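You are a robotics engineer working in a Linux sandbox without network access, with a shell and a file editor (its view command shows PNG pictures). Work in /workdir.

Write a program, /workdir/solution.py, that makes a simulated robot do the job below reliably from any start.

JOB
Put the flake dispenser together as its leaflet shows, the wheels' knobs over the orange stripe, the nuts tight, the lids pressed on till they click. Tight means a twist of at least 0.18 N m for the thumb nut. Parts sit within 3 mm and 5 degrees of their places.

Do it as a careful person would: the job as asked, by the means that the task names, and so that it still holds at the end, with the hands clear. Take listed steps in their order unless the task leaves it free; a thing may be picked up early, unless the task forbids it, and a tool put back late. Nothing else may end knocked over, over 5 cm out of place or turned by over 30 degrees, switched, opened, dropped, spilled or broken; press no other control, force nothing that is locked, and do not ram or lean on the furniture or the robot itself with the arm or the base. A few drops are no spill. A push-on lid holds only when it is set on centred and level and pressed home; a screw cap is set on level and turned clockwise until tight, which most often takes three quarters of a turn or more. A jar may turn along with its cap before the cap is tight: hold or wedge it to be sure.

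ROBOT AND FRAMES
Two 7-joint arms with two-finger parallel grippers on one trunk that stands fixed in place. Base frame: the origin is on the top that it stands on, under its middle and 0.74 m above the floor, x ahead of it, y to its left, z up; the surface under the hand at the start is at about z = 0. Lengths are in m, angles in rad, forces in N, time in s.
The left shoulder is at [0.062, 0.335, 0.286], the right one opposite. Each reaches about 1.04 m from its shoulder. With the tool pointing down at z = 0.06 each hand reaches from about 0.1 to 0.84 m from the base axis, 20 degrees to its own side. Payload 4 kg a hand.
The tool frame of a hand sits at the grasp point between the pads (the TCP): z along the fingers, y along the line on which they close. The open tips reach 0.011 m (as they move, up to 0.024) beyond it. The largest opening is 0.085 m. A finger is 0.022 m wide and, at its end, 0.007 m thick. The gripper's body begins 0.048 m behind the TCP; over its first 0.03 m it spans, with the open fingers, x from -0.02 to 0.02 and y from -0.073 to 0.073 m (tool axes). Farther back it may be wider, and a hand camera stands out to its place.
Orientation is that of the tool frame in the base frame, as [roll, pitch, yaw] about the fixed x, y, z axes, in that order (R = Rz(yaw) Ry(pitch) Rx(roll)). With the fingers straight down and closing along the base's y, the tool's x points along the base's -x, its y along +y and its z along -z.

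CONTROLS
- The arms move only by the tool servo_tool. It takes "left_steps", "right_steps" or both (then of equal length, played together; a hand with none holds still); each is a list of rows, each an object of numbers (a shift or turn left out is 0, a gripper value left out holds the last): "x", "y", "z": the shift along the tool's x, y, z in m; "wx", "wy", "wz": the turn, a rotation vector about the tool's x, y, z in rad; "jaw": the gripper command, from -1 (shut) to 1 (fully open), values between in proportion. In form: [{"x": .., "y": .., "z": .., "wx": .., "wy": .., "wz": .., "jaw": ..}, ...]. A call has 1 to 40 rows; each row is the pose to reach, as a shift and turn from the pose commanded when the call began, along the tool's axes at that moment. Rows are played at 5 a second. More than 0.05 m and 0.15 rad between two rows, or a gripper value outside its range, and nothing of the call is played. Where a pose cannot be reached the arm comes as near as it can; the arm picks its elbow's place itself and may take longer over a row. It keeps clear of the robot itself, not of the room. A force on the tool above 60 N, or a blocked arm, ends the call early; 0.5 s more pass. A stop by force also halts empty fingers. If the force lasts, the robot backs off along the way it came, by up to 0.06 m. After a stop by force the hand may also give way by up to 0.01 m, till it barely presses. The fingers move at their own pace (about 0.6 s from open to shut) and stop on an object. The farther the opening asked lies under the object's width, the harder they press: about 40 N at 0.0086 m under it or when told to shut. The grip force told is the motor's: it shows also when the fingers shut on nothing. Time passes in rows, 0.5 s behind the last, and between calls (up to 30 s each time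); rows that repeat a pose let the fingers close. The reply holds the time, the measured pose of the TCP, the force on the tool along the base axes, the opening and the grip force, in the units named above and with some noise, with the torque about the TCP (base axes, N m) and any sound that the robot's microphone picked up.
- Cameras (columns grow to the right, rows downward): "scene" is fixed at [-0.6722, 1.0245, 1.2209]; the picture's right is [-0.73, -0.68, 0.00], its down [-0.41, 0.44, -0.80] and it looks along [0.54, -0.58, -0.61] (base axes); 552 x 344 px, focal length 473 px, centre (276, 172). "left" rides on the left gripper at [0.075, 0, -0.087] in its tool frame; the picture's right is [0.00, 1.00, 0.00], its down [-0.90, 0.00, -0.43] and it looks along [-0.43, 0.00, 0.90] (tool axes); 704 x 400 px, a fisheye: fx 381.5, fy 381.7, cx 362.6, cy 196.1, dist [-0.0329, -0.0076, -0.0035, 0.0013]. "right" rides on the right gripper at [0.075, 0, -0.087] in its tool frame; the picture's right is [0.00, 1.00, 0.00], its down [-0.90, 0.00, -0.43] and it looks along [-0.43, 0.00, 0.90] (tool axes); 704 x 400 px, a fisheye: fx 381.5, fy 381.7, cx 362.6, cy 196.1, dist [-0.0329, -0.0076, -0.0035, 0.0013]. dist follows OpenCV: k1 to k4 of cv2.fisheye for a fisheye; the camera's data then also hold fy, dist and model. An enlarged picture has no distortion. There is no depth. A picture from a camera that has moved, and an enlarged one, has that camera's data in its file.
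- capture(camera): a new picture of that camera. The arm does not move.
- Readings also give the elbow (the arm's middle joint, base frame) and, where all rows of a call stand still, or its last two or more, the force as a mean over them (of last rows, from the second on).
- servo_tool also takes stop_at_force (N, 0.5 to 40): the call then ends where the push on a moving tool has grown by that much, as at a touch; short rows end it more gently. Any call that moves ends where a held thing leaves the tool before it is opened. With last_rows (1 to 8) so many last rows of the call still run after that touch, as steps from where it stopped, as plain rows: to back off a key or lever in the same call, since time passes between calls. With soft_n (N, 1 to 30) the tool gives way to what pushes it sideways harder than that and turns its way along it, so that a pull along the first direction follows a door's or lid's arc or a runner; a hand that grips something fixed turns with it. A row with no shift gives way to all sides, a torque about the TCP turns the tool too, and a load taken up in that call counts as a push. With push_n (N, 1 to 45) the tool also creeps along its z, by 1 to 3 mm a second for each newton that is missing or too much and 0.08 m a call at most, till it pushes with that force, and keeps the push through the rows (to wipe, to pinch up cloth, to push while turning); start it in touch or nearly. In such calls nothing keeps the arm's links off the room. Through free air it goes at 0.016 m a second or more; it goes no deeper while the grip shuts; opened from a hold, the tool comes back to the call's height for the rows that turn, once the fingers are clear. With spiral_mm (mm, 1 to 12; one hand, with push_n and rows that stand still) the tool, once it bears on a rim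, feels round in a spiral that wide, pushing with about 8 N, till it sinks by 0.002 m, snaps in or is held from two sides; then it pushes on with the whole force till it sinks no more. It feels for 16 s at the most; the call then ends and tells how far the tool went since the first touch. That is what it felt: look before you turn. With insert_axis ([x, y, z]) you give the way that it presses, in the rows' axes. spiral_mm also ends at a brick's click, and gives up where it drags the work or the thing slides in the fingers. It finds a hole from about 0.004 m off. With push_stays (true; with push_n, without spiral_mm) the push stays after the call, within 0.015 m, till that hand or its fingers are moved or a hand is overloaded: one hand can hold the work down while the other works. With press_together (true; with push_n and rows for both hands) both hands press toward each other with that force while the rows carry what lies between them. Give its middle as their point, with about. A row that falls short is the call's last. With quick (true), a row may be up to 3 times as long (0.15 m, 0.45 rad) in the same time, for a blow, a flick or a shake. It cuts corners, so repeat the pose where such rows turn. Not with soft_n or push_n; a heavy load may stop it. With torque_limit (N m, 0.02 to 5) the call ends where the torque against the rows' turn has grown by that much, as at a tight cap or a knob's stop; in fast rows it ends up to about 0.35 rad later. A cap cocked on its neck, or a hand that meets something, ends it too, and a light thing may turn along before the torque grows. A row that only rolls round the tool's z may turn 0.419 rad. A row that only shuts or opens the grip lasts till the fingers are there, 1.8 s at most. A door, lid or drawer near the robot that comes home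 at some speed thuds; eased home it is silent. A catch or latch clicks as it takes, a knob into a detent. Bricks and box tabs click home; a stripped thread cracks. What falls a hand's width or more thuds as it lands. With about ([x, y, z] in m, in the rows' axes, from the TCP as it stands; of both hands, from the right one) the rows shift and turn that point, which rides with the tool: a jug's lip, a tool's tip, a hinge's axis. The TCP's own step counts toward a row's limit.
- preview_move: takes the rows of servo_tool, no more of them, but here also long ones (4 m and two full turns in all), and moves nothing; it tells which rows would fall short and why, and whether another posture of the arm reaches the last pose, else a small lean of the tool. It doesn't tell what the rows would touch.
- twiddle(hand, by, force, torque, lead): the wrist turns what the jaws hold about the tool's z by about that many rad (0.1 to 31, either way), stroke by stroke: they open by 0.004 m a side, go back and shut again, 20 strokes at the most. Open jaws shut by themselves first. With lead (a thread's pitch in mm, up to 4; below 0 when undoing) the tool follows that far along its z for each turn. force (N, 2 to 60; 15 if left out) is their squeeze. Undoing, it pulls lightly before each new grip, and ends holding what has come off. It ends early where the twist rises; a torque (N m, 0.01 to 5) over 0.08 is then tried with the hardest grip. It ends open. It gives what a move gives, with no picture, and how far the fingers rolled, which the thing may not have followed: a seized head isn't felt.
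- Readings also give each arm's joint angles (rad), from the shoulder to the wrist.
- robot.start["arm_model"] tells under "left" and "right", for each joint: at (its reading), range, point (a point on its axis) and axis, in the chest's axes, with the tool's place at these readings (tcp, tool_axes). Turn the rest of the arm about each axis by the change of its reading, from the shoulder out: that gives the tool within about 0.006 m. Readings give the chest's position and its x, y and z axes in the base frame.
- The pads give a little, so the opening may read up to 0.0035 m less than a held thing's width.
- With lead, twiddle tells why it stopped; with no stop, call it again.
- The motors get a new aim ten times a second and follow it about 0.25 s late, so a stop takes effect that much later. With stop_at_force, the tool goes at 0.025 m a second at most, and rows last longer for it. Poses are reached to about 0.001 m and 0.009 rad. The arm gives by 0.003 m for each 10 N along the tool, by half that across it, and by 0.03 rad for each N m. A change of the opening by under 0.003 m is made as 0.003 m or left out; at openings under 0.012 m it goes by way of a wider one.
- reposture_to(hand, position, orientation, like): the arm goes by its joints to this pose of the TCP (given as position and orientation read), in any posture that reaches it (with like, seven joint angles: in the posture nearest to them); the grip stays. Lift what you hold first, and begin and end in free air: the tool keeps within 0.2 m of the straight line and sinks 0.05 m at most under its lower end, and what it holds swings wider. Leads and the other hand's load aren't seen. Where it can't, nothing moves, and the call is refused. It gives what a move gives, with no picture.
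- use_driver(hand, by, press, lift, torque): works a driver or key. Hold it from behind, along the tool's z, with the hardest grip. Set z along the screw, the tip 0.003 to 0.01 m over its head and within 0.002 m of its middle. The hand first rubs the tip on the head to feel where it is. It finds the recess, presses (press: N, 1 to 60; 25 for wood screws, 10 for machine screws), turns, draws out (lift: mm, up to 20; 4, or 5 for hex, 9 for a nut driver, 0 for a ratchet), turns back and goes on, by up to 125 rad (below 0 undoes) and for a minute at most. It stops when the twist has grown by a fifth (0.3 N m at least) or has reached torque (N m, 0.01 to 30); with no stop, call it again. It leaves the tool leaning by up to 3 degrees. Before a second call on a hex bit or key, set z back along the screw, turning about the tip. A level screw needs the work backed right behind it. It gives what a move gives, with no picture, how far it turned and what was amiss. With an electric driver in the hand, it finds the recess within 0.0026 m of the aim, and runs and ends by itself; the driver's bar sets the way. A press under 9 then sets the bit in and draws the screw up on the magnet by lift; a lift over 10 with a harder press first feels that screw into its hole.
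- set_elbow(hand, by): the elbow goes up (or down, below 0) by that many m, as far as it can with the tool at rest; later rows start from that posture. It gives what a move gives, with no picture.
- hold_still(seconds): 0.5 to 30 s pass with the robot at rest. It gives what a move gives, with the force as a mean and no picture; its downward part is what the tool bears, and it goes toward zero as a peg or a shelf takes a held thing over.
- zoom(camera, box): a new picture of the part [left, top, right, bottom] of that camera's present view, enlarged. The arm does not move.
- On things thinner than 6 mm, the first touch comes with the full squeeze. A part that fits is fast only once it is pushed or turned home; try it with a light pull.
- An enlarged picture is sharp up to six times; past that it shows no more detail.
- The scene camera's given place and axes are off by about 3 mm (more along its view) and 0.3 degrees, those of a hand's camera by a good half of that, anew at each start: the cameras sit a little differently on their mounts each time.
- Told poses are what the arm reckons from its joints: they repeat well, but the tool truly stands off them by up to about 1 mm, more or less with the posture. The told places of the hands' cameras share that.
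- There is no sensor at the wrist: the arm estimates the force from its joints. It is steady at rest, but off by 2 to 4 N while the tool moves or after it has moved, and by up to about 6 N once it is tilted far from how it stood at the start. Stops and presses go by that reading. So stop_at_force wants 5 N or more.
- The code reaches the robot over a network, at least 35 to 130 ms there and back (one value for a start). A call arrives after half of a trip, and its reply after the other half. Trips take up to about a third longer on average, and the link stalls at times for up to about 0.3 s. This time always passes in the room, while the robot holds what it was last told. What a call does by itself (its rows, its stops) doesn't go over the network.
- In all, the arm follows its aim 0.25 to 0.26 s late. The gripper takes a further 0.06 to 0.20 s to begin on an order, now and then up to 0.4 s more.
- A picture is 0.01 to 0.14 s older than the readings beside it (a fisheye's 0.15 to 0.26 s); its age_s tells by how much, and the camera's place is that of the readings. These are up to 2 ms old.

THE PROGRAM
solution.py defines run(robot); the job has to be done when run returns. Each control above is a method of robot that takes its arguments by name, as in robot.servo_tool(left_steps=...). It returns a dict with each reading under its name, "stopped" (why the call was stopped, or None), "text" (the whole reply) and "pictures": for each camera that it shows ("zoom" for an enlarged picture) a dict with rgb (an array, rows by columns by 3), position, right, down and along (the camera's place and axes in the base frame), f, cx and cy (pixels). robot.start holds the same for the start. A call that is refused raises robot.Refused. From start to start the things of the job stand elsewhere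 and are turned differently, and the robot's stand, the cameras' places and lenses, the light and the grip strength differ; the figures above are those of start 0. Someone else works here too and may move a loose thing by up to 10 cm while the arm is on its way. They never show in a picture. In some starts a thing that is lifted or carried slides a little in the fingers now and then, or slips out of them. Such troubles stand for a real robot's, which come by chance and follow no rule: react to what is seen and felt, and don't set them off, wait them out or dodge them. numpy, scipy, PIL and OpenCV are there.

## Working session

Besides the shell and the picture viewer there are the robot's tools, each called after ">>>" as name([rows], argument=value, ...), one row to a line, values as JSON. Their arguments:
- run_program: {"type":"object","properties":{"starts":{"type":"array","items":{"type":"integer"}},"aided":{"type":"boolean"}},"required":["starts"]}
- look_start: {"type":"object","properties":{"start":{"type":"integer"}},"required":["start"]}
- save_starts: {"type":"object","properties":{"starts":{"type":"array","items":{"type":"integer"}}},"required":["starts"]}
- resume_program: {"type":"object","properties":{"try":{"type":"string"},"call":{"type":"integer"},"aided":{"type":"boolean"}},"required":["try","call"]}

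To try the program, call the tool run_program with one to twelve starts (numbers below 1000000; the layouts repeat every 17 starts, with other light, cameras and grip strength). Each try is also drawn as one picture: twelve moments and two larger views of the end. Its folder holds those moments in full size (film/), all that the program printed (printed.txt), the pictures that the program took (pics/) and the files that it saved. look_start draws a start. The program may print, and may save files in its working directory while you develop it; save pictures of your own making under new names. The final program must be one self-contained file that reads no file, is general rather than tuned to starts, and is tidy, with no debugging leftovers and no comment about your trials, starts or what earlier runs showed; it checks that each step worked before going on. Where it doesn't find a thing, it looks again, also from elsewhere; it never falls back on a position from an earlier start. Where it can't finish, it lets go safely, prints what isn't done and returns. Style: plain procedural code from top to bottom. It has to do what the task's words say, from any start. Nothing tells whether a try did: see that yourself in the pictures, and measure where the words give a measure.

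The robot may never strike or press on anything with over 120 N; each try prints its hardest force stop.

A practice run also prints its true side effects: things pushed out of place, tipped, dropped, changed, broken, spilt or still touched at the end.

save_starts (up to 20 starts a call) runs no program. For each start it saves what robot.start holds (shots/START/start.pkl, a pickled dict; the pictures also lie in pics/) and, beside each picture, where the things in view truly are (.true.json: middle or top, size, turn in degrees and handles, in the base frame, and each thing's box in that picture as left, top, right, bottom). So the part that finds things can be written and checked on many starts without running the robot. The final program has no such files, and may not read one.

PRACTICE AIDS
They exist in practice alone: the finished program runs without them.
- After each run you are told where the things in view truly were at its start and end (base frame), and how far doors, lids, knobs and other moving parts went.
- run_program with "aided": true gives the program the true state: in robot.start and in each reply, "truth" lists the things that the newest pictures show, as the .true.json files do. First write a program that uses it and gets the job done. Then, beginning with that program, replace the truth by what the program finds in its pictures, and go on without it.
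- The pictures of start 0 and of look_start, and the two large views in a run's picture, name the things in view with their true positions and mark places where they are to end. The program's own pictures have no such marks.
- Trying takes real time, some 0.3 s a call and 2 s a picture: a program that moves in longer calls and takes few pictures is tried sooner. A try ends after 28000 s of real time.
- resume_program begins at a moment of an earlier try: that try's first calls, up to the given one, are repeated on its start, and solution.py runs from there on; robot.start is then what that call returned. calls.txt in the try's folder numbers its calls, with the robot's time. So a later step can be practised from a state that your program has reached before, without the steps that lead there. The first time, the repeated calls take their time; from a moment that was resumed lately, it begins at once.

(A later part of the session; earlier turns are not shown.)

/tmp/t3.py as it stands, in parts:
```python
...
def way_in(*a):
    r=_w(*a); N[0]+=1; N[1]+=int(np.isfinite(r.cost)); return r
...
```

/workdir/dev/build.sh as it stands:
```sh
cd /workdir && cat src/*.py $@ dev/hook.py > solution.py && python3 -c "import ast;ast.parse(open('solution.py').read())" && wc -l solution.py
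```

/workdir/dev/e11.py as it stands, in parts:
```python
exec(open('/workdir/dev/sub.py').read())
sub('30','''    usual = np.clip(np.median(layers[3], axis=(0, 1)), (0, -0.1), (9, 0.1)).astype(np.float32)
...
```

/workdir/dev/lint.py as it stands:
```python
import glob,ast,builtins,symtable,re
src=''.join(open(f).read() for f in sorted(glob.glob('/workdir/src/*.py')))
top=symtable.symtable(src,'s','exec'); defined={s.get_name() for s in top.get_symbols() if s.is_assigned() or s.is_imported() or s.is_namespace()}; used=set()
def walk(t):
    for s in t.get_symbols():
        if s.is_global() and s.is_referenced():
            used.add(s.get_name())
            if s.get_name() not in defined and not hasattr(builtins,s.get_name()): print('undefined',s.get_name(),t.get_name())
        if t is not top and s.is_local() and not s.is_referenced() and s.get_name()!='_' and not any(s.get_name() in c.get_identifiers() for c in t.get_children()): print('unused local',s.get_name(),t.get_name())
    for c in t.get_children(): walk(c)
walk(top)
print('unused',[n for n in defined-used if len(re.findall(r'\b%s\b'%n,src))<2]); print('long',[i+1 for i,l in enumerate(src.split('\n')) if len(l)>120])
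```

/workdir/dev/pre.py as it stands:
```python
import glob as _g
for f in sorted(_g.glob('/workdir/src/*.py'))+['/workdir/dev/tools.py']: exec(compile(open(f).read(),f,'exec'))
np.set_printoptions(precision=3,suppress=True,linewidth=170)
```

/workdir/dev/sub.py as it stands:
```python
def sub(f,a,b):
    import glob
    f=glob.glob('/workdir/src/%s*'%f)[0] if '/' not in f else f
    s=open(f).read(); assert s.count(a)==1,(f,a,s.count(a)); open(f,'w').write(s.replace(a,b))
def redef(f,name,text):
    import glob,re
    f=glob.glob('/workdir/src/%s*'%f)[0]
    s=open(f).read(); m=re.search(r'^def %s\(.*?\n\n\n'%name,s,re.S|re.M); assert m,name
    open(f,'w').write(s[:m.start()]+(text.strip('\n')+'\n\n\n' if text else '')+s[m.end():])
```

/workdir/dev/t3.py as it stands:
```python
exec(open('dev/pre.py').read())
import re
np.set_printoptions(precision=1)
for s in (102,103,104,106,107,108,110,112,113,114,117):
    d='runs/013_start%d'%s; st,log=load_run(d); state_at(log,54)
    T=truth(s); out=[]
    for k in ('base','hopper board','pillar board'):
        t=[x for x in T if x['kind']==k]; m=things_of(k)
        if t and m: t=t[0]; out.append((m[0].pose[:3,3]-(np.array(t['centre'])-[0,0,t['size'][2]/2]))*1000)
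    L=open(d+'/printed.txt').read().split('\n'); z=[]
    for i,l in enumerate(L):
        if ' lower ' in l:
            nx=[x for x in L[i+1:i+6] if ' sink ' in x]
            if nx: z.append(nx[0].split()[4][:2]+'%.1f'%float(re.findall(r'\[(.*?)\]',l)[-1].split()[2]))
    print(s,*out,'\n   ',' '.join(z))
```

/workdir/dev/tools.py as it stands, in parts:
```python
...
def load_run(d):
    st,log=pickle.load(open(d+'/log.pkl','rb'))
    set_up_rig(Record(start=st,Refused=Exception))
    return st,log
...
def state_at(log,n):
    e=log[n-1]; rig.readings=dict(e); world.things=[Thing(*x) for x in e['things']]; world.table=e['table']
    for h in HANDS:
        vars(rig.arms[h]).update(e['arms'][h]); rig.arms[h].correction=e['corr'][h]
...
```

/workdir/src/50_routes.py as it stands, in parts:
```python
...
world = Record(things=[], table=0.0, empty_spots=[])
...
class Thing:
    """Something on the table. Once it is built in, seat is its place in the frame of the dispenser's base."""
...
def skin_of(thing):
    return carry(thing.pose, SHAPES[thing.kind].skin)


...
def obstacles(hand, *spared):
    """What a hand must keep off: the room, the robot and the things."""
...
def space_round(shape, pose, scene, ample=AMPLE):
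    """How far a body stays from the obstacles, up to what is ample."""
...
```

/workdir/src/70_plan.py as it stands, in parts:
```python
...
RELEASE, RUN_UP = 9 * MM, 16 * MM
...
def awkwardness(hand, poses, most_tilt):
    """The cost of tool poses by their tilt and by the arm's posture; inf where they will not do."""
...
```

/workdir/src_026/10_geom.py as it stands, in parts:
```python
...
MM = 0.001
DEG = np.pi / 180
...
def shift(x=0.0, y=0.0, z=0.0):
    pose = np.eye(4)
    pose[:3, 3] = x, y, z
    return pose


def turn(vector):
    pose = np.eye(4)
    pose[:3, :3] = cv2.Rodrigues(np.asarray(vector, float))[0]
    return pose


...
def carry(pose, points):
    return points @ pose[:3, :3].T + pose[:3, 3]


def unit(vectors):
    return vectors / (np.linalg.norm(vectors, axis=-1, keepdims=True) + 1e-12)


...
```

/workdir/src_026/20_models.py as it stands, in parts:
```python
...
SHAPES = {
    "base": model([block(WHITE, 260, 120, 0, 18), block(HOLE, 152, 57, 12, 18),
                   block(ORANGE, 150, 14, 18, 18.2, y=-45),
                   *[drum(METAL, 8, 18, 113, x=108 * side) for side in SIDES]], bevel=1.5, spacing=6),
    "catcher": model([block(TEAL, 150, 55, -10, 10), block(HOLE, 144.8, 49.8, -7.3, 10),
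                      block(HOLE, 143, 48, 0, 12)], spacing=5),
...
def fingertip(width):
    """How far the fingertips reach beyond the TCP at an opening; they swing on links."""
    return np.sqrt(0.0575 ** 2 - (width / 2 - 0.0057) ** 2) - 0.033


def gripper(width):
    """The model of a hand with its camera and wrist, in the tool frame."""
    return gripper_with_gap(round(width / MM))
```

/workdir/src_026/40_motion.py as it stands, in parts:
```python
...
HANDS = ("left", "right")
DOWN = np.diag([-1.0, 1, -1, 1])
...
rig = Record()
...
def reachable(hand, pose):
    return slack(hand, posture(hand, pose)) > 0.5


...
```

```bash
cd /workdir && cat src/70_plan.py && cat src/80_job.py
```

```text
# ---------------------------------------------------------------- choosing how to take a part

# Where each kind may be gripped, best first: x, y and z of the middle between the pads and the width
# there, in mm, and the line on which the pads close. A makeshift grip only serves to shift a part.
GRIPS = {
    "catcher": [(x, 0, 3, 55, Y) for x in (0, -25, 25, -50, 50)] + [(0, 26.2, 10, 2.6, Y)],
    "pillar": [(0, 0, z, 22, Y) for z in (20, 0, -20)],
    "plate": [(x, 0, 2.5, 56, Y) for x in (0, -25, 25, -50, 50, -75, 75)],
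    "nut": [(0, 0, z, 28, Y) for z in (4, 0)],
    "chute": [(0, 0, z, 52, line) for z in (22, 9) for line in (Y, -X)],
    "wheel": [(0, 0, -35, 31, Y), (0, 0, 6, 35, Y)],
    "hopper": [(0, 0, z, 59, Y) for z in (28, 0)],
    "lid": [(0, 0, 9, 22, Y), (0, 0, -2, 60, Y)],
}
MAKESHIFT_GRIPS = {
    "catcher": [(0, 22, 0, 20, line) for line in (Z, -Z)],
    "pillar": [(0, 0, 0, 70, Z), (0, 0, 30, 22, Y)],
    "plate": [(0, 22, 0, 8, Z)],
    "nut": [(0, 0, -2, 28, Y)] + [(x, 0, 0, 16, line) for x in (0, 5) for line in (Z, -Z)],
    "chute": [(0, 0, -26, 36, Y), (0, 0, -26, 36, X), (0, 0, -8, 52, Y), (0, 0, -8, 52, X), (24.6, 0, 29, 2.8, X)],
    "wheel": [(0, 0, 18, 35, Y), (0, 0, -7, 35, Y), (0, 0, 39.5, 8, Y)],
    "hopper": [(0, 0, -25, 58, Y)] + [(x, 0, z, 58, Y) for x in (-18, 18) for z in (0, 28)],
    "lid": [(x, 0, -4, 60, Y) for x in (-18, 18)] + [(0, 23, -8.2, 11.5, line) for line in (Z, -Z)],
}
# How far off that middle the pads may sit, how far their tips reach past it (mm), and the cost of that.
BITES = [(0, 14, 0), (0, 9, 0.4), (0, 5, 1.5), (6, 7, 1.8), (-6, 7, 1.8)]
MAKESHIFT_BITES = [(5.5, 3, 5), (-5.5, 3, 5)]
# By how many degrees each kind may lean as it is put down, best first. Below TOPPLING it drops flat when let go.
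LEANS = {"catcher": (0, 30, 55, 70, 180), "pillar": (0, 90), "plate": (0, 30, 55), "nut": (0, 30, 55, 90, 180),
         "chute": (0, 90, 180), "wheel": (90, 0), "hopper": (0, 90, 180), "lid": (0, 30, 55, 70, 143)}
TOPPLING = 75
RELEASE, RUN_UP = 9 * MM, 16 * MM


@lru_cache(maxsize=None)
def grasps_of(kind, makeshift):
    """All ways to hold a kind: the tool's poses in the model's frame, the widths and the costs."""
    found = []
    for (rank, (x, y, z, width, line)), (aside, bite, cost), pitch in product(
            enumerate(GRIPS[kind] + makeshift * MAKESHIFT_GRIPS[kind]), BITES + makeshift * MAKESHIFT_BITES,
            np.arange(24) * 15 * DEG):
        pose = (shift(x * MM, y * MM, z * MM) @ standing_on(Y, onto=line) @ DOWN @ turn(Y * pitch)
                @ shift(aside * MM, 0, bite * MM - fingertip(width * MM)))
        if distances(gripper((width + 4) * MM).solids, carry(inverse(pose), SHAPES[kind].skin)).min() > 1.2 * MM:
            found.append((pose, width * MM, cost + 0.5 * rank + abs(x) / 16 + y / 4 + 4 * (rank >= len(GRIPS[kind]))))
    return [np.array(column) for column in zip(*found)]


def awkwardness(hand, poses, most_tilt):
    """The cost of tool poses by their tilt and by the arm's posture; inf where they will not do."""
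    tilt, angles = np.arccos(np.clip(-poses[..., 2, 2], -1, 1)), posture(hand, poses)
    spare, mishaps = slack(hand, angles), bad_luck(hand, poses)
    cost = (6 * (tilt / most_tilt) ** 2 + 3 * tilt + 0.05 * angles[..., 6] ** 2 + 0.6 * angles[..., 1] ** 2
            + 2 / np.maximum(spare, 1) + 4 * mishaps)
    return np.where((spare > 1) & (tilt < most_tilt) & (mishaps < MOST_MISHAPS), cost, np.inf)


def way_in(hand, pose, spreads, width, scene, closed_scene, lift):
    """The best way for open jaws along the tool's z to a pose, from which closed ones go straight up.

    Gives its cost (inf if there is none), the pose where it begins and the opening to use.
    """
    best = Record(cost=np.inf)
    closed = space_round(gripper(width), pose, closed_scene, 10 * MM)
    if closed < MM or not reachable(hand, raised(pose, lift)) or space_by_forearm(hand, pose, scene) < 10 * MM:
        return best
    closed = min(closed, *[space_round(gripper(width), raised(pose, share * lift), closed_scene, 10 * MM)
                           for share in (0.3, 1)])
    for spread_by in spreads:
        jaws, start = min(width + spread_by, OPEN), None
        space = min(closed, *[space_round(gripper(width + share * spread_by), pose, closed_scene, 10 * MM)
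                              for share in (0.35, 0.7)])
        for back in np.array([0, 15, 35, 55, 72, 90]) * MM:
            drawn = pose @ shift(z=-back)
            here = min(space_round(gripper(jaws), drawn, scene, 10 * MM), space_by_forearm(hand, drawn, scene))
            if here < (MM if back < 0.04 else space) or not reachable(hand, drawn):
                break
            space, start = min(space, here), drawn
        if space >= MM and start is not None and gap(start, pose)[0] > 0.03:
            cost = (3 * MM / space) ** 2 + 0.02 / gap(start, pose)[0] + 8 * MM / spread_by
            if cost < best.cost:
                best = Record(cost=cost, start=start, back=gap(start, pose)[0], jaws=jaws, pose=pose)
    return best


def grounded(kind, ends, holds, widths):
    """Whether each grasp (rows) of a part at each of some poses (columns) would reach into the table or board."""
    floors = np.minimum((SHAPES[kind].skin @ ends[:, 2, :3].T).min(0), world.table + 8 * MM - ends[:, 2, 3])
    return np.array([(carry(hold, gripper(width).skin) @ ends[:, 2, :3].T).min(0) < floors
                     for hold, width in zip(holds, widths)])


def plan_transfer(thing, targets, depth=0.01, most_tilt=80 * DEG, makeshift=True):
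    """Chooses a hand, a grasp and one of the targets, to which the thing is lowered from depth above.

    most_tilt bounds the tool's tilt at the target. Gives None if nothing fits.
    """
    holds, widths, costs = grasps_of(thing.kind, makeshift)
    poses, guessed = [], []
    for ends, tilt in (thing.pose @ symmetries(thing.kind), 80 * DEG), (targets, most_tilt):
        poses.append(ends[None] @ holds[:, None])
        guessed.append(np.full((2, len(holds), len(ends)), np.inf))
        clear = ~grounded(thing.kind, ends, holds, widths)
        guessed[-1][:, clear] = [awkwardness(hand, poses[-1][clear], tilt) for hand in HANDS]
    checked = [np.full(cost.shape, np.inf) for cost in guessed]
    least_guessed, least_checked = (np.array([cost.min(2) for cost in each]) for each in (guessed, checked))
    scenes = [(obstacles(hand), obstacles(hand, thing)) for hand in HANDS]
    ways = {}
    for doubt in 1 + 0.015 * np.arange(3000):
        totals = costs + np.minimum(least_guessed + doubt, least_checked).sum(0)
        if np.isinf(totals.min()):
            break
        arm, grasp = np.unravel_index(totals.argmin(), totals.shape)
        choices = [(end, arm, grasp, np.minimum(guessed[end][arm, grasp] + doubt, checked[end][arm, grasp]).argmin())
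                   for end in (0, 1)]
        if all(choice in ways for choice in choices):
            return Record(hand=HANDS[arm], width=widths[grasp], hold=inverse(holds[grasp]), cost=totals.min(),
                          source=ways[choices[0]], target=ways[choices[1]])
        end, _, _, index = choice = next(choice for choice in choices if choice not in ways)
        ways[choice] = way_in(HANDS[arm], poses[end][grasp, index], [RELEASE] if end else [20 * MM, 8 * MM],
                              widths[grasp], scenes[arm][end], scenes[arm][1], depth + 0.03 if end else 0.1)
        guess, check = guessed[end][arm, grasp], checked[end][arm, grasp]
        check[index], guess[index] = guess[index] + ways[choice].cost, np.inf
        least_guessed[end, arm, grasp], least_checked[end, arm, grasp] = guess.min(), check.min()
    return None


def plan_shove(thing, offset):
    """Chooses a hand and the way to put its shut fingers behind a thing, to shove it by an offset; or gives None."""
    shape, skin, along = SHAPES[thing.kind], skin_of(thing), unit(offset)
    stages = [shift(*share * offset) for share in (0.15, 0.3, 0.5, 0.75, 1)]
    tips = carry(thing.pose, shape.middle) * [1, 1, 0] + Z * (skin[:, 2].min() + 7 * MM)
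    tips += along * (((skin - tips) @ along).min() - RUN_UP)
    poses = np.array([shift(*tips) @ turn(Z * yaw * DEG) @ turn(lean * DEG) @ DOWN @ shift(z=-fingertip(0))
                      for yaw in range(0, 360, 30) for lean in np.outer((0, -20, 20, -40, 40), Y)])
    for hand in sorted(HANDS, key=lambda hand: -rig.arms[hand].side * tips[1]):
        scene, rest, costs = obstacles(hand), obstacles(hand, thing), awkwardness(hand, poses, 1)
        if min(space_round(shape, stage @ thing.pose, rest) for stage in stages) < -5 * MM:
            return None
        for pose in poses[np.argsort(costs)[:np.isfinite(costs).sum()]]:
            way, ends = way_in(hand, pose, [MM], 0, scene, scene, 0), shift(*RUN_UP * along) @ stages @ pose
            if np.isfinite(way.cost) and all(reachable(hand, end) and space_round(gripper(0), end, rest) > 3 * MM
                                             and space_by_forearm(hand, end, rest) > 3 * MM for end in ends):
                return Record(hand=hand, way=way, end=ends[-1])
    return None


def free_spots(thing):
    """Some places with room for a thing and a hand: among the furnishings, or on the flat pillar board."""
    clouds = [skin_of(each)[::5, :2] for each in world.things if each.kind in FURNISHINGS]
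    region = cv2.convexHull(np.vstack([*clouds, *[arm.shoulder[:2] for arm in rig.arms.values()]]).astype(np.float32))
    grid = [(x, y, world.table) for x in np.arange(0.16, 0.56, 0.02) for y in np.arange(-0.5, 0.5, 0.02)
            if cv2.pointPolygonTest(region, (x, y), True) > 0]
    grid = np.array(grid + [carry(board.pose, np.array([x, y, 8]) * MM) for board in things_of("pillar board")
                            for x, y in product(range(-80, 81, 20), repeat=2)])
    space = np.minimum(clearance(robot_stand().solids, grid) - 0.06, clearance(np.array(room()[1:]), grid) - 0.12)
    points = np.vstack([skin_of(each)[::3] for each in world.things if each is not thing])
    for index, offsets in enumerate(points - place for place in grid):
        x, y, z = offsets[offsets[:, 2] > 4 * MM].T
        space[index] = min(space[index], (np.hypot(x, y) - 0.25 * z).min())
    spots = []
    for index in np.argsort(-space):
        if space[index] > 0.03 and all(np.linalg.norm(grid[index] - spot) > 0.07 for spot in spots):
            spots.append(grid[index])
    return spots[:10]


def resting_poses(thing, lean):
    """Poses in which a thing could be put down clear of the others, leaning by so many degrees."""
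    shape, scene = SHAPES[thing.kind], obstacles(HANDS[0], thing)
    scene.solids = robot_stand().solids
    sides = (0,) if lean in (0, 180) else (0, 180) if not KINDS[thing.kind].folds else (0, 90, 180, 270)
    stances = [turn(Y * lean * DEG) @ turn(Z * side * DEG) for side in sides]
    poses = [raised(shift(*spot), -carry(stance, shape.skin)[:, 2].min()) @ turn(Z * yaw) @ stance
             for spot, stance, yaw in product(free_spots(thing), stances, np.arange(12) * 30 * DEG)]
    return np.array([pose for pose in poses if space_round(shape, pose, scene) > 20 * MM]).reshape(-1, 4, 4)


def at_rest(kind, pose):
    """How a part comes to lie when it is let go at this pose, in touch with the table."""
    if not np.cos(TOPPLING * DEG) < pose[2, 2] < np.cos(10 * DEG):
        return pose
    skin = carry(pose, SHAPES[kind].skin)
    pivot = skin[skin[:, 2].argmin()]
    flat = shift(*pivot) @ standing_on(pose[:3, 2]) @ shift(*-pivot) @ pose
    return raised(flat, pivot[2] - carry(flat, SHAPES[kind].skin)[:, 2].min())


# ---------------------------------------------------------------- handling one part

# A load in N that no single part comes near.
HEAVY = 6.3


def jaws(hand, width):
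    move(hand, rig.arms[hand].aim, width=width, rest=1)


def inspect(thing, hand):
    """Measures a loose part and its neighbours from close by. Tells whether the part is where it was."""
    shape = SHAPES[thing.kind]
    middle = carry(thing.pose, shape.middle)
    views = look_round(middle, shape.radius + 0.06, max(0.22, 2.4 * shape.radius), hand)
    if len(views) < 2:
        return True
    gone = review(views, thing)
    screens = screens_near(middle, thing)
    pose, score = settle_closely(thing.kind, thing.pose, views, screens)
    if likelihood(thing.kind, pose, score, screens) > SURE:
        thing.pose = pose
    else:
        gone.append(thing)
        give_up(thing)
    if gone:
        find_near(gone[-1].pose[:3, 3])
    return thing in world.things


def still_there(thing, hand):
    """Whether one more picture, just before the grasp, shows the thing about unmoved. Corrects its place."""
    view, screens = photograph(hand, skin_of(thing)), screens_near(thing.pose[:3, 3], thing)
    before = shift(*thing.pose[:3, 3])
    place, score = fit([(SHAPES[thing.kind], inverse(before) @ thing.pose)], before, [view],
                       freedom([4, 4, 0.3], [0.3, 0.3, 4]), 5 * MM, screens)
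    distance, angle = gap(before, place)
    thing.pose = shift(*(place - before)[:3, 3]) @ thing.pose
    return score > SURE and distance < 6 * MM and angle < 4 * DEG


def holding(hand):
    """Whether the hand still has its part. If that is lost, looks for it below."""
    arm = rig.arms[hand]
    if arm.held and (arm.slipped or opening(hand) < arm.width - 8 * MM):
        print(f"A {arm.held} has slipped out of the fingers and will be fetched again.")
        arm.held, arm.slipped, point = None, False, arm.aim[:3, 3]
        move(hand, raised(arm.aim, np.clip(world.table + 0.31 - point[2], 0, 0.06)), width=arm.width + RELEASE)
        find_near(point)
    return bool(arm.held)


def grip(thing, plan, idle_force):
    """Closes the fingers on a thing and eases it off its support. Tells whether it, and no more, is in them.

    idle_force is the upward force that the empty hand reads.
    """
    hand, arm = plan.hand, rig.arms[plan.hand]
    jaws(hand, 0)
    if abs(opening(hand) - plan.width) < 4 * MM:
        closed = arm.aim
        aside, _, deeper = step_between(plan.source.pose, tool_pose(hand))[:3]
        arm.hold, arm.width, arm.slipped = shift(-aside, 0, -deeper) @ plan.hold, plan.width, False
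        stopped = move(hand, raised(closed, 0.025), stop_at_force=30)
        if arm.slipped or not stopped and idle_force - rig.readings[hand + "_force"][2] < HEAVY:
            arm.held = thing.kind
            forget(thing)
            return True
        move(hand, closed, stop_at_force=20)
    jaws(hand, plan.source.jaws)
    return False


def pick(thing, plan):
    """Takes a thing and lifts it. Tells whether it is in the hand."""
    hand, way, arm, planned = plan.hand, plan.source, rig.arms[plan.hand], thing.pose
    jaws(hand, way.jaws)
    if not travel(hand, way.start):
        return False
    if still_there(thing, hand):
        way.start, way.pose = thing.pose @ inverse(planned) @ [way.start, way.pose]
        idle_force = rig.readings[hand + "_force"][2]
        move(hand, way.start, way.pose, stop_at_force=10)
        if gap(arm.aim, way.pose)[0] < 3 * MM and grip(thing, plan, idle_force):
            move(hand, raised(arm.aim, 0.06))
            return holding(hand)
        back_off(hand, way.start)
    arm.mishaps.append(way.pose)
    give_up(thing)
    find_near(thing.pose[:3, 3])
    return False


def measure_hold(hand, view, screens=()):
    """Measures how the part sits in the fingers, where it may have slid or swung, and a lid spun on its knob."""
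    arm, tool = rig.arms[hand], tool_pose(hand)
    pieces, views = [(SHAPES[arm.held], arm.hold)], [unscreened(view, kept=2)]
    spins, play = ((0, -12, 12), np.abs(arm.hold[:3, 2])) if arm.held == "lid" else ((0,), np.zeros(3))
    pose, score = fit(pieces, tool, views, freedom([0.6, 0.5, 0.3], [0.4, 0.6, 0.4] + 3 * play), 3 * MM, screens)
    score = max(score + 0.06, SEEN)
    half_length = np.ptp(carry(arm.hold, SHAPES[arm.held].skin)[:, 0]) / 2 / MM
    slips = [(0, *slip) for slip in product((0, -14, 14, -30, 30, -48, 48), (0, 8, -8), spins)]
    slips += [(side * slide, 0, 0, 0) for slide in np.arange(12, min(half_length - 8, 90), 12) for side in SIDES]
    for slide, swing, drop, spin in slips:
        if not slide and abs(swing) + abs(spin) < 20 or score < 0.65:
            swung = raised(tool, -drop * MM) @ shift(slide * MM) @ turn(Y * swing * DEG)
            guess = swung @ arm.hold @ turn(Z * spin * DEG) @ inverse(arm.hold)
            slid = fit(pieces, guess, views, freedom([6, 0.5, 6], [0.5, 10, 0.5] + 10 * play), 7 * MM, screens)
            if slid[1] > score:
                pose, score = slid
    arm.hold = inverse(tool) @ pose @ arm.hold


def too_high(hand, place):
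    """How far the held part is above a pose."""
    return (tool_pose(hand) @ rig.arms[hand].hold)[2, 3] - place[2, 3]


def lower(hand, place):
    """Lowers the held part toward a pose till it bears on something."""
    move(hand, raised(place, -4 * MM) @ inverse(rig.arms[hand].hold), stop_at_force=8)


def let_go(hand, back):
    """Opens the fingers a little and draws the hand back by so much."""
    arm = rig.arms[hand]
    arm.held = None
    jaws(hand, arm.width + RELEASE)
    back_off(hand, arm.aim @ shift(z=-back))


def put_down(hand, way, place):
    """Sets the held part down on the table. Tells whether the hand is empty."""
    arm = rig.arms[hand]
    if travel(hand, raised(way.pose, 0.04)) and holding(hand):
        measure_hold(hand, photograph(hand, carry(raised(place, 0.04), SHAPES[arm.held].skin)))
        move(hand, raised(place, 0.015) @ inverse(arm.hold), stop_at_force=10) or lower(hand, place)
        if holding(hand) and too_high(hand, place) < 0.012:
            world.things.append(Thing(arm.held, at_rest(arm.held, tool_pose(hand) @ arm.hold)))
            let_go(hand, way.back)
        elif arm.held:
            back_off(hand, raised(way.pose, 0.04))
    return not holding(hand)


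def set_aside(hand):
    """Puts the held part down on any free spot, or at the worst on whatever is below it."""
    arm, scene = rig.arms[hand], obstacles(hand)
    places = np.vstack([resting_poses(Thing(arm.held, None), lean) for lean in LEANS[arm.held]])
    costs = awkwardness(hand, places @ inverse(arm.hold), 80 * DEG)
    for place in places[np.argsort(costs)[:min(np.isfinite(costs).sum(), 30)]]:
        way = way_in(hand, place @ inverse(arm.hold), [RELEASE], arm.width, scene, scene, 0.04)
        if np.isfinite(way.cost) and not bad_luck(hand, way.pose):
            if put_down(hand, way, place):
                return
            arm.mishaps.append(way.pose)
    park(hand)
    move(hand, raised(arm.aim, world.table - arm.aim[2, 3]), stop_at_force=8)
    if holding(hand):
        world.things.append(Thing(arm.held, tool_pose(hand) @ arm.hold))
        let_go(hand, 0.09)


def shift_part(thing, plan):
    """Takes a loose part to another place on the table."""
    if pick(thing, plan) and not put_down(plan.hand, plan.target, plan.target.pose @ plan.hold):
        set_aside(plan.hand)


def shove(thing, plan):
    """Pushes a loose part along the table with shut fingers, and looks where it has got to."""
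    jaws(plan.hand, 0)
    if travel(plan.hand, plan.way.start):
        move(plan.hand, plan.way.pose, plan.end, stop_at_force=10)
        back_off(plan.hand, rig.arms[plan.hand].aim @ shift(z=-plan.way.back))
    forget(thing)
    find_near(plan.end[:3, 3])
```

```bash
cd /workdir && cat src/50_routes.py && cat /tmp/t3.py && cat /tmp/t.py
```

```text
# ---------------------------------------------------------------- moving without touching anything

AMPLE, FOREARM_RADIUS = 40 * MM, 50 * MM
MOST_MISHAPS = 3
world = Record(things=[], table=0.0, empty_spots=[])


@dataclass(eq=False)
class Thing:
    """Something on the table. Once it is built in, seat is its place in the frame of the dispenser's base."""
    kind: str
    pose: np.ndarray
    seat: np.ndarray = None


def things_of(kind):
    return [thing for thing in world.things if thing.kind == kind]


def skin_of(thing):
    return carry(thing.pose, SHAPES[thing.kind].skin)


def robot_stand():
    """The arms' columns and the mast that leans back between them."""
    solids = [drum(WHITE, 100, -10, 55), block(BLACK, 200, 70, 50, 110, x=-20),
              block(BLACK, 200, 50, 110, 180, x=-100), block(BLACK, 200, 50, 180, 400, x=-150)]
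    for x, y, z in (arm.shoulder / MM for arm in rig.arms.values()):
        solids += [drum(WHITE, 98, 0, z + 50, x, y), block(BLACK, 98, 98, -10, 0, x, y)]
    return Record(solids=np.array(solids))


def room():
    """The table, the walls and the shelf overhead. The wall behind the leaflet and its shelf are vast drums here."""
    table, wall, behind = world.table / MM, np.array([650, 0]), X[:2]
    for leaflet in things_of("leaflet"):
        behind = -unit(leaflet.pose[:2, 2])
        wall = leaflet.pose[:2, 3] / MM + 105 * behind
    return [block(GREY, 4000, 4000, table - 500, table), drum(GREY, 2e6, 0, 2000, *wall + 1e6 * behind),
            drum(GREY, 2e6, table + 690, 2000, *wall + (1e6 - 290) * behind),
            *[block(GREY, 4000, 1000, 0, 2000, y=1260 * side) for side in SIDES]]


def obstacles(hand, *spared):
    """What a hand must keep off: the room, the robot and the things."""
    idle = rig.arms[other(hand)]
    clouds = [skin_of(thing) for thing in world.things if thing not in spared]
    points = np.vstack([carry(idle.parking, gripper(OPEN).skin), *clouds])
    return Record(solids=np.vstack([room(), robot_stand().solids, drum(WHITE, 210, 0, 500, *idle.shoulder[:2] / MM)]),
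                  points=points[points[:, 2] > world.table + 2 * MM])


def space_round(shape, pose, scene, ample=AMPLE):
    """How far a body stays from the obstacles, up to what is ample."""
    local = carry(inverse(pose), scene.points)
    for axis in range(3):
        line = shape.skin[:, axis]
        local = local[(local[:, axis] > line.min() - ample) & (local[:, axis] < line.max() + ample)]
    return min(clearance(shape.solids, local).min(initial=ample),
               distances(scene.solids, carry(pose, shape.skin)).min())


def space_by_forearm(hand, pose, scene):
    """How far the things stay from a forearm, whose elbow may swing aside, mostly so as to untwist the wrist."""
    arm, space = rig.arms[hand], AMPLE
    wrist = carry(pose, -Z * arm.links[2])
    points = scene.points[scene.points[:, 2] > wrist[2] - FOREARM_RADIUS - AMPLE] - wrist
    if len(points):
        angles = posture(hand, pose)
        elbow = arm.shoulder + carry(turn(-Z * angles[0]) @ turn(Y * angles[1]), Z * arm.links[0])
        for swing in 0.6 * angles[4] + np.array([-45, 0, 45]) * DEG:
            forearm = carry(turn(swing * unit(wrist - arm.shoulder)), elbow - wrist)
            nearest = np.outer(np.clip(points @ forearm / (forearm @ forearm), 0.2, 1), forearm)
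            space = min(space, np.linalg.norm(points - nearest, axis=1).min() - FOREARM_RADIUS)
    return space


def space_for(hand, pose, scene):
    """How far a hand at this pose, its forearm and what it holds stay from the obstacles."""
    arm = rig.arms[hand]
    space = min(space_round(gripper(opening(hand)), pose, scene), space_by_forearm(hand, pose, scene))
    return min(space, space_round(SHAPES[arm.held], pose @ arm.hold, scene)) if arm.held else space


def sweep(hand, start, goal):
    """Closely spaced poses after start up to goal, along which the joints turn evenly."""
    first, last = posture(hand, start), posture(hand, goal)
    count = int(max(gap(start, goal)[0] / 0.03, np.linalg.norm(last - first) / 0.12)) + 1
    shares = np.arange(1, count) / count
    poses = [forward(hand, first + share * (last - first)) for share in shares]
    for pose, share in zip(poses, shares):
        pose[2, 3] = start[2, 3] + share * (goal[2, 3] - start[2, 3])
    return poses + [goal]


def arch_over(hand, poses, scene):
    """Lifts a row of poses over the obstacles. Gives the least space along it and the path."""
    heights = []
    for pose in poses:
        tried = []
        for lift in np.arange(0, 0.3, 0.015):
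            tried.append(space_for(hand, raised(pose, lift), scene) if reachable(hand, raised(pose, lift)) else -1)
            if tried[-1] > 0.7 * AMPLE:
                break
        heights.append(pose[2, 3] + 0.015 * np.argmax(np.round(tried, 3)))
    heights = np.minimum(np.maximum.accumulate(heights), np.maximum.accumulate(heights[::-1])[::-1])
    path = [raised(pose, height - pose[2, 3]) for pose, height in zip(poses, heights)]
    path = [raised(pose, max(pose[2, 3], neighbour[2, 3]) - pose[2, 3])
            for pair in zip(path, path[1:]) for pose, neighbour in (pair, pair[::-1])]
    path = [pose for pose, before in zip(path, [poses[0]] + path) if max(gap(before, pose)) > 1e-4]
    space = min([space_for(hand, pose, scene) if reachable(hand, pose) else -1 for pose in path], default=AMPLE)
    return space, path + poses[-1:]


def route(hand, goal):
    """A path to the goal, direct or round a corner, that touches nothing; None if there is none."""
    start, scene = rig.arms[hand].aim, obstacles(hand)
    enough = min(10 * MM, 0.8 * space_for(hand, start, scene), 0.8 * space_for(hand, goal, scene))
    corners = [shift(0.13 * np.cos(angle), 0.13 * np.sin(angle)) @ end
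               for end in (goal, start) for angle in np.arange(8) * 45 * DEG]
    corners.sort(key=lambda corner: gap(start, corner)[0] + gap(corner, goal)[0])
    for corner in [start, *corners] if space_for(hand, goal, scene) > 0 else []:
        if corner is start or reachable(hand, corner):
            space, path = arch_over(hand, [start, *sweep(hand, start, corner), *sweep(hand, corner, goal)], scene)
            if space >= max(enough, 0):
                return path
    return None


def withdraw(hand):
    """Draws a hand straight back toward its shoulder, above everything."""
    arm = rig.arms[hand]
    high = raised(arm.aim, arm.parking[2, 3] - arm.aim[2, 3])
    outward = (high[:3, 3] - arm.shoulder) * [1, 1, 0]
    move(hand, high, shift(*0.26 * unit(outward) - outward) @ high)


def sort_out(hand):
    """Parks a withdrawn arm by its joints. A wrist that has flipped over is straightened first."""
    arm = rig.arms[hand]
    if not reposture(hand, arm.parking):
        move(hand, *sweep(hand, arm.aim, forward(hand, [-0.45 * arm.side, -0.1, 0, 2.2, 0, 0.3, 0])))
        reposture(hand, arm.parking)


def park(hand):
    """Takes a hand out of the way, with its elbow up."""
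    arm = rig.arms[hand]
    if gap(arm.aim, arm.parking)[0] > 0.01:
        path = route(hand, arm.parking)
        if not path or move(hand, *path):
            withdraw(hand)
    if gap(arm.aim, arm.parking)[0] > 0.01 or astray(hand) > 0.4:
        sort_out(hand)


def travel(hand, goal):
    """Takes a hand to a pose in free air, with the other one out of the way. Tells whether it did."""
    arm, stopped, hitches = rig.arms[hand], None, ("fell short", "no way")
    park(other(hand))
    for _ in range(2):
        if astray(hand) > 0.7:
            call("set_elbow", hand=hand, by=0.15)
        if astray(hand) > 1.1 or stopped == "no way":
            park(hand)
        path = route(hand, goal)
        stopped = move(hand, *path) if path else "no way"
        if stopped not in hitches:
            break
    if stopped and not arm.slipped:
        arm.mishaps += [goal] * (1 if stopped in hitches else MOST_MISHAPS)
    return not stopped


def bad_luck(hand, poses):
    """How often this hand has failed near one pose or near each of many."""
    return sum((np.linalg.norm(poses[..., :3, 3] - failed[:3, 3], axis=-1) < 0.1)
               & (np.linalg.norm(poses[..., :3, :3] - failed[:3, :3], axis=(-2, -1)) < 0.7)
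               for failed in rig.arms[hand].mishaps)


exec(open('dev/pre.py').read())
d='runs/026_start270'; st,log=load_run(d); state_at(log,541)
th=Thing('wheel',shift(24*MM,-59*MM,world.table+.0175)@turn(Z*17*DEG)@turn(Y*np.pi/2)); world.things.append(th)
_w=way_in; N=[0,0]
def way_in(*a):
    r=_w(*a); N[0]+=1; N[1]+=int(np.isfinite(r.cost)); return r
for h in range(-90,60,15):
    off=carry(turn(Z*h*DEG),.06*X); rest=obstacles('right',th); N[:]=0,0
    print(h,[round(1000*space_round(SHAPES['wheel'],shift(*s*off)@th.pose,rest)) for s in (0,.15,.3,.5,1)],bool(plan_shove(th,off)),N)
exec(open('dev/pre.py').read())
shove=lambda th,p:print('  shove',p.hand,((p.end-p.way.pose)[:2,3]*1000).round(),p.end[:3,2].round(2),end=' '); give_up=lambda th:print('  NONE',end=' ')
d='runs/026_start270'; st,log=load_run(d); state_at(log,541)
step=undone(leaflet_steps(things_of('base')[0]))[0]
for x,y,yaw in [(24,-59,17),(66,0,90)]:
    th=Thing('wheel',shift(x*MM,y*MM,world.table+.0175)@turn(Z*yaw*DEG)@turn(Y*np.pi/2)); world.things.append(th); t=time.time()
    dislodge(th,step); forget(th); print(x,y,yaw,round(time.time()-t))
for c in '1:33 2:2 2:79 2:182 2:213 1:81 2:123 2:143 2:42 2:83'.split():
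    d,n,kind,T=pickle.load(open('drops%s.pkl'%c[0],'rb'))[int(c[2:])]; st,log=load_run(d); state_at(log,n)
    for a in rig.arms.values(): a.held=None; a.mishaps=[]
    step=undone(leaflet_steps(things_of('base')[0]))[0]; th=Thing(kind,T); world.things.append(th); t=time.time(); dislodge(th,step); print(c,kind,round(time.time()-t),flush=True)
```

```bash
cd /workdir && cat > /tmp/t4.py <<'E'
exec(open('dev/pre.py').read())
d='runs/026_start270'; st,log=load_run(d); state_at(log,541)
th=Thing('wheel',shift(24*MM,-59*MM,world.table+.0175)@turn(Z*17*DEG)@turn(Y*np.pi/2)); world.things.append(th)
print(world.table, rig.arms['right'].shoulder)
for h in (-45,-30,-15,0):
    offset=carry(turn(Z*h*DEG),.06*X)
    shape, skin, along = SHAPES[th.kind], skin_of(th), unit(offset)
    stages = [shift(*share * offset) for share in (0.15, 0.3, 0.5, 0.75, 1)]
    tips = carry(th.pose, shape.middle) * [1, 1, 0] + Z * (skin[:, 2].min() + 7 * MM)
    tips += along * (((skin - tips) @ along).min() - RUN_UP)
    print('h',h,(tips*1000).round())
    for hand in HANDS:
        scene,rest=obstacles(hand),obstacles(hand,th); out=[]
        for yaw in range(0,360,15):
            for lx,ly in product((0,-15,15,-30,30),(0,-10,10,-20,20,-40,40)):
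                pose=shift(*tips)@turn(Z*yaw*DEG)@turn(np.array([lx,ly,0])*DEG)@DOWN@shift(z=-fingertip(0))
                if not np.isfinite(awkwardness(hand,pose,1)): continue
                ends=shift(*RUN_UP*along)@stages@pose
                sp=min(space_round(gripper(0),e,rest) for e in [pose,*ends])
                if sp>0: out.append((round(sp*1000),yaw,lx,ly,all(reachable(hand,e) for e in ends),np.isfinite(way_in(hand,pose,[MM],0,scene,scene,0).cost)))
        print(hand,len(out),[tuple(int(v) for v in o) for o in sorted(out,reverse=True)[:8]])
E
python3 /tmp/t4.py
```

```text
-0.005105645392434426 [ 0.06  -0.33   0.286]
h -45 [-11. -25.   2.]
left 0 []
right 0 []
h -30 [-24. -32.   2.]
left 0 []
right 0 []
h -15 [-33. -44.   2.]
left 0 []
right 0 []
h 0 [-36. -59.   2.]
left 0 []
right 0 []
```

```bash
cd /workdir && cat > /tmp/e.py <<'E'
exec(open('dev/sub.py').read())
sub('70','''    poses = np.array([shift(*tips) @ turn(Z * yaw * DEG) @ turn(lean * DEG) @ DOWN @ shift(z=-fingertip(0))
                      for yaw in range(0, 360, 30) for lean in np.outer((0, -20, 20, -40, 40), Y)])
''','''    poses = np.array([shift(*tips + aside * MM * np.cross(Z, along)) @ turn(Z * yaw * DEG) @ turn(Y * lean * DEG)
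                      for aside, yaw, lean in product((0, -12, 12), range(0, 360, 30), (0, -15, 15, -35, 35))])
    poses = poses @ DOWN @ shift(z=-fingertip(0))
''')
E
python3 /tmp/e.py; python3 /tmp/t3.py; timeout 550 python3 /tmp/t.py
```

```text
-90 [-4, 0, 0, 0, 0] False [171, 0]
-75 [-4, 0, 0, 0, 0] False [174, 0]
-60 [-4, 0, 0, 0, 0] False [168, 0]
-45 [-4, 0, 0, 0, 0] False [169, 0]
-30 [-4, 0, 0, 0, 0] False [169, 0]
-15 [-4, 0, 0, 0, 0] False [154, 0]
0 [-4, -1, 0, 0, 0] True [82, 1]
15 [-4, -4, -2, -1, 0] True [75, 4]
30 [-4, -6, -7, -9, -8] False [0, 0]
45 [-4, -8, -12, -16, -23] False [0, 0]
  shove left [75. 14.] [-0.13  0.22 -0.97] 24 -59 17 3
  NONE 66 0 90 7
  NONE 1:33 catcher 248
  shove left [ 75. -13.] [ 0.  0. -1.] 2:2 catcher 1
  NONE 2:79 chute 38
  NONE 2:182 chute 46
  shove left [34. 68.] [ 0.26 -0.   -0.97] 2:213 chute 20
  NONE 1:81 chute 31
  shove right [-47.  60.] [ 0.    0.26 -0.97] 2:123 lid 12
  shove right [ 3. 76.] [-0.22  0.13 -0.97] 2:143 nut 34
  shove left [-36. -67.] [ 0.  0. -1.] 2:42 plate 11
  NONE 2:83 wheel 5
```

```bash
cd /workdir && cat dev/resume.py && sed -n 480,495p runs/026_start270/calls.txt | cut -c1-150 && python3 dev/lint.py | grep -v 'unused local'
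```

```text
# python3 dev/resume.py 019_start207 nut : builds solution.py that does the last step of that kind, from a resumed try of the same start
import pickle,sys,numpy as np,subprocess
np.set_printoptions(precision=9,suppress=True)
st,log=pickle.load(open('/workdir/runs/%s/log.pkl'%sys.argv[1],'rb'))
pics={h:{k:(v.tolist() if hasattr(v,'tolist') else v) for k,v in st['pictures'][h].items() if k!='rgb'} for h in ('left','right')}
S={k:v for k,v in st.items() if k not in('pictures','text')}; S['pictures']=pics
e=log[int(sys.argv[2])-1] if sys.argv[2].isdigit() else [e for e in log if any(a['held']==sys.argv[2] for a in e['arms'].values())][-1]
open('/tmp/res.py','w').write('from numpy import array\nS=%r\nE=%r\n'%(S,{k:e[k] for k in('things','table','corr','arms')})+'''
def run(robot):
    for h in HANDS: S['pictures'][h]['rgb']=np.zeros((400,704,3))
    set_up_rig(Record(start=S)); rig.robot=robot; rig.readings.update(robot.start); robot.start.update(arm_model=S['arm_model'],pictures=S['pictures'])
    for k in S:
        if k.endswith(('position','orientation')): robot.start[k]=S[k]
    world.things=[Thing(*x) for x in E['things']]; world.table=E['table']
    for h,a in rig.arms.items(): a.correction=E['corr'][h]; a.zeros=E['arms'][h]['zeros']; a.aim=tool_pose(h)
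    steps=leaflet_steps(things_of('base')[0])
    for t in world.things:
        if t.seat is not None and t.kind!='base':
            t.seat=min((x.seat for x in steps if x.kind==t.kind),key=lambda q:np.abs(q-t.seat).sum())
    step=undone(steps)[0]; print('STEP',step.kind,[x.kind for x in undone(steps)])
    while not built(step) and step.tries<6:
        step.tries+=1; work_on(step)
    print('BUILT' if built(step) else 'FAILED')
''')
subprocess.run('sh /workdir/dev/build.sh /tmp/res.py',shell=True)
480 1494.9 s servo_tool
481 1496.9 s servo_tool
482 1502.0 s servo_tool
483 1505.2 s servo_tool
484 1505.2 s zoom
485 1509.5 s servo_tool
486 1509.5 s zoom
487 1513.4 s servo_tool
488 1513.5 s zoom
489 1520.5 s servo_tool
490 1525.5 s servo_tool
491 1529.1 s servo_tool
492 1529.2 s zoom
493 1531.4 s servo_tool
494 1531.5 s zoom
495 1534.7 s servo_tool
unused ['run']
long []
```

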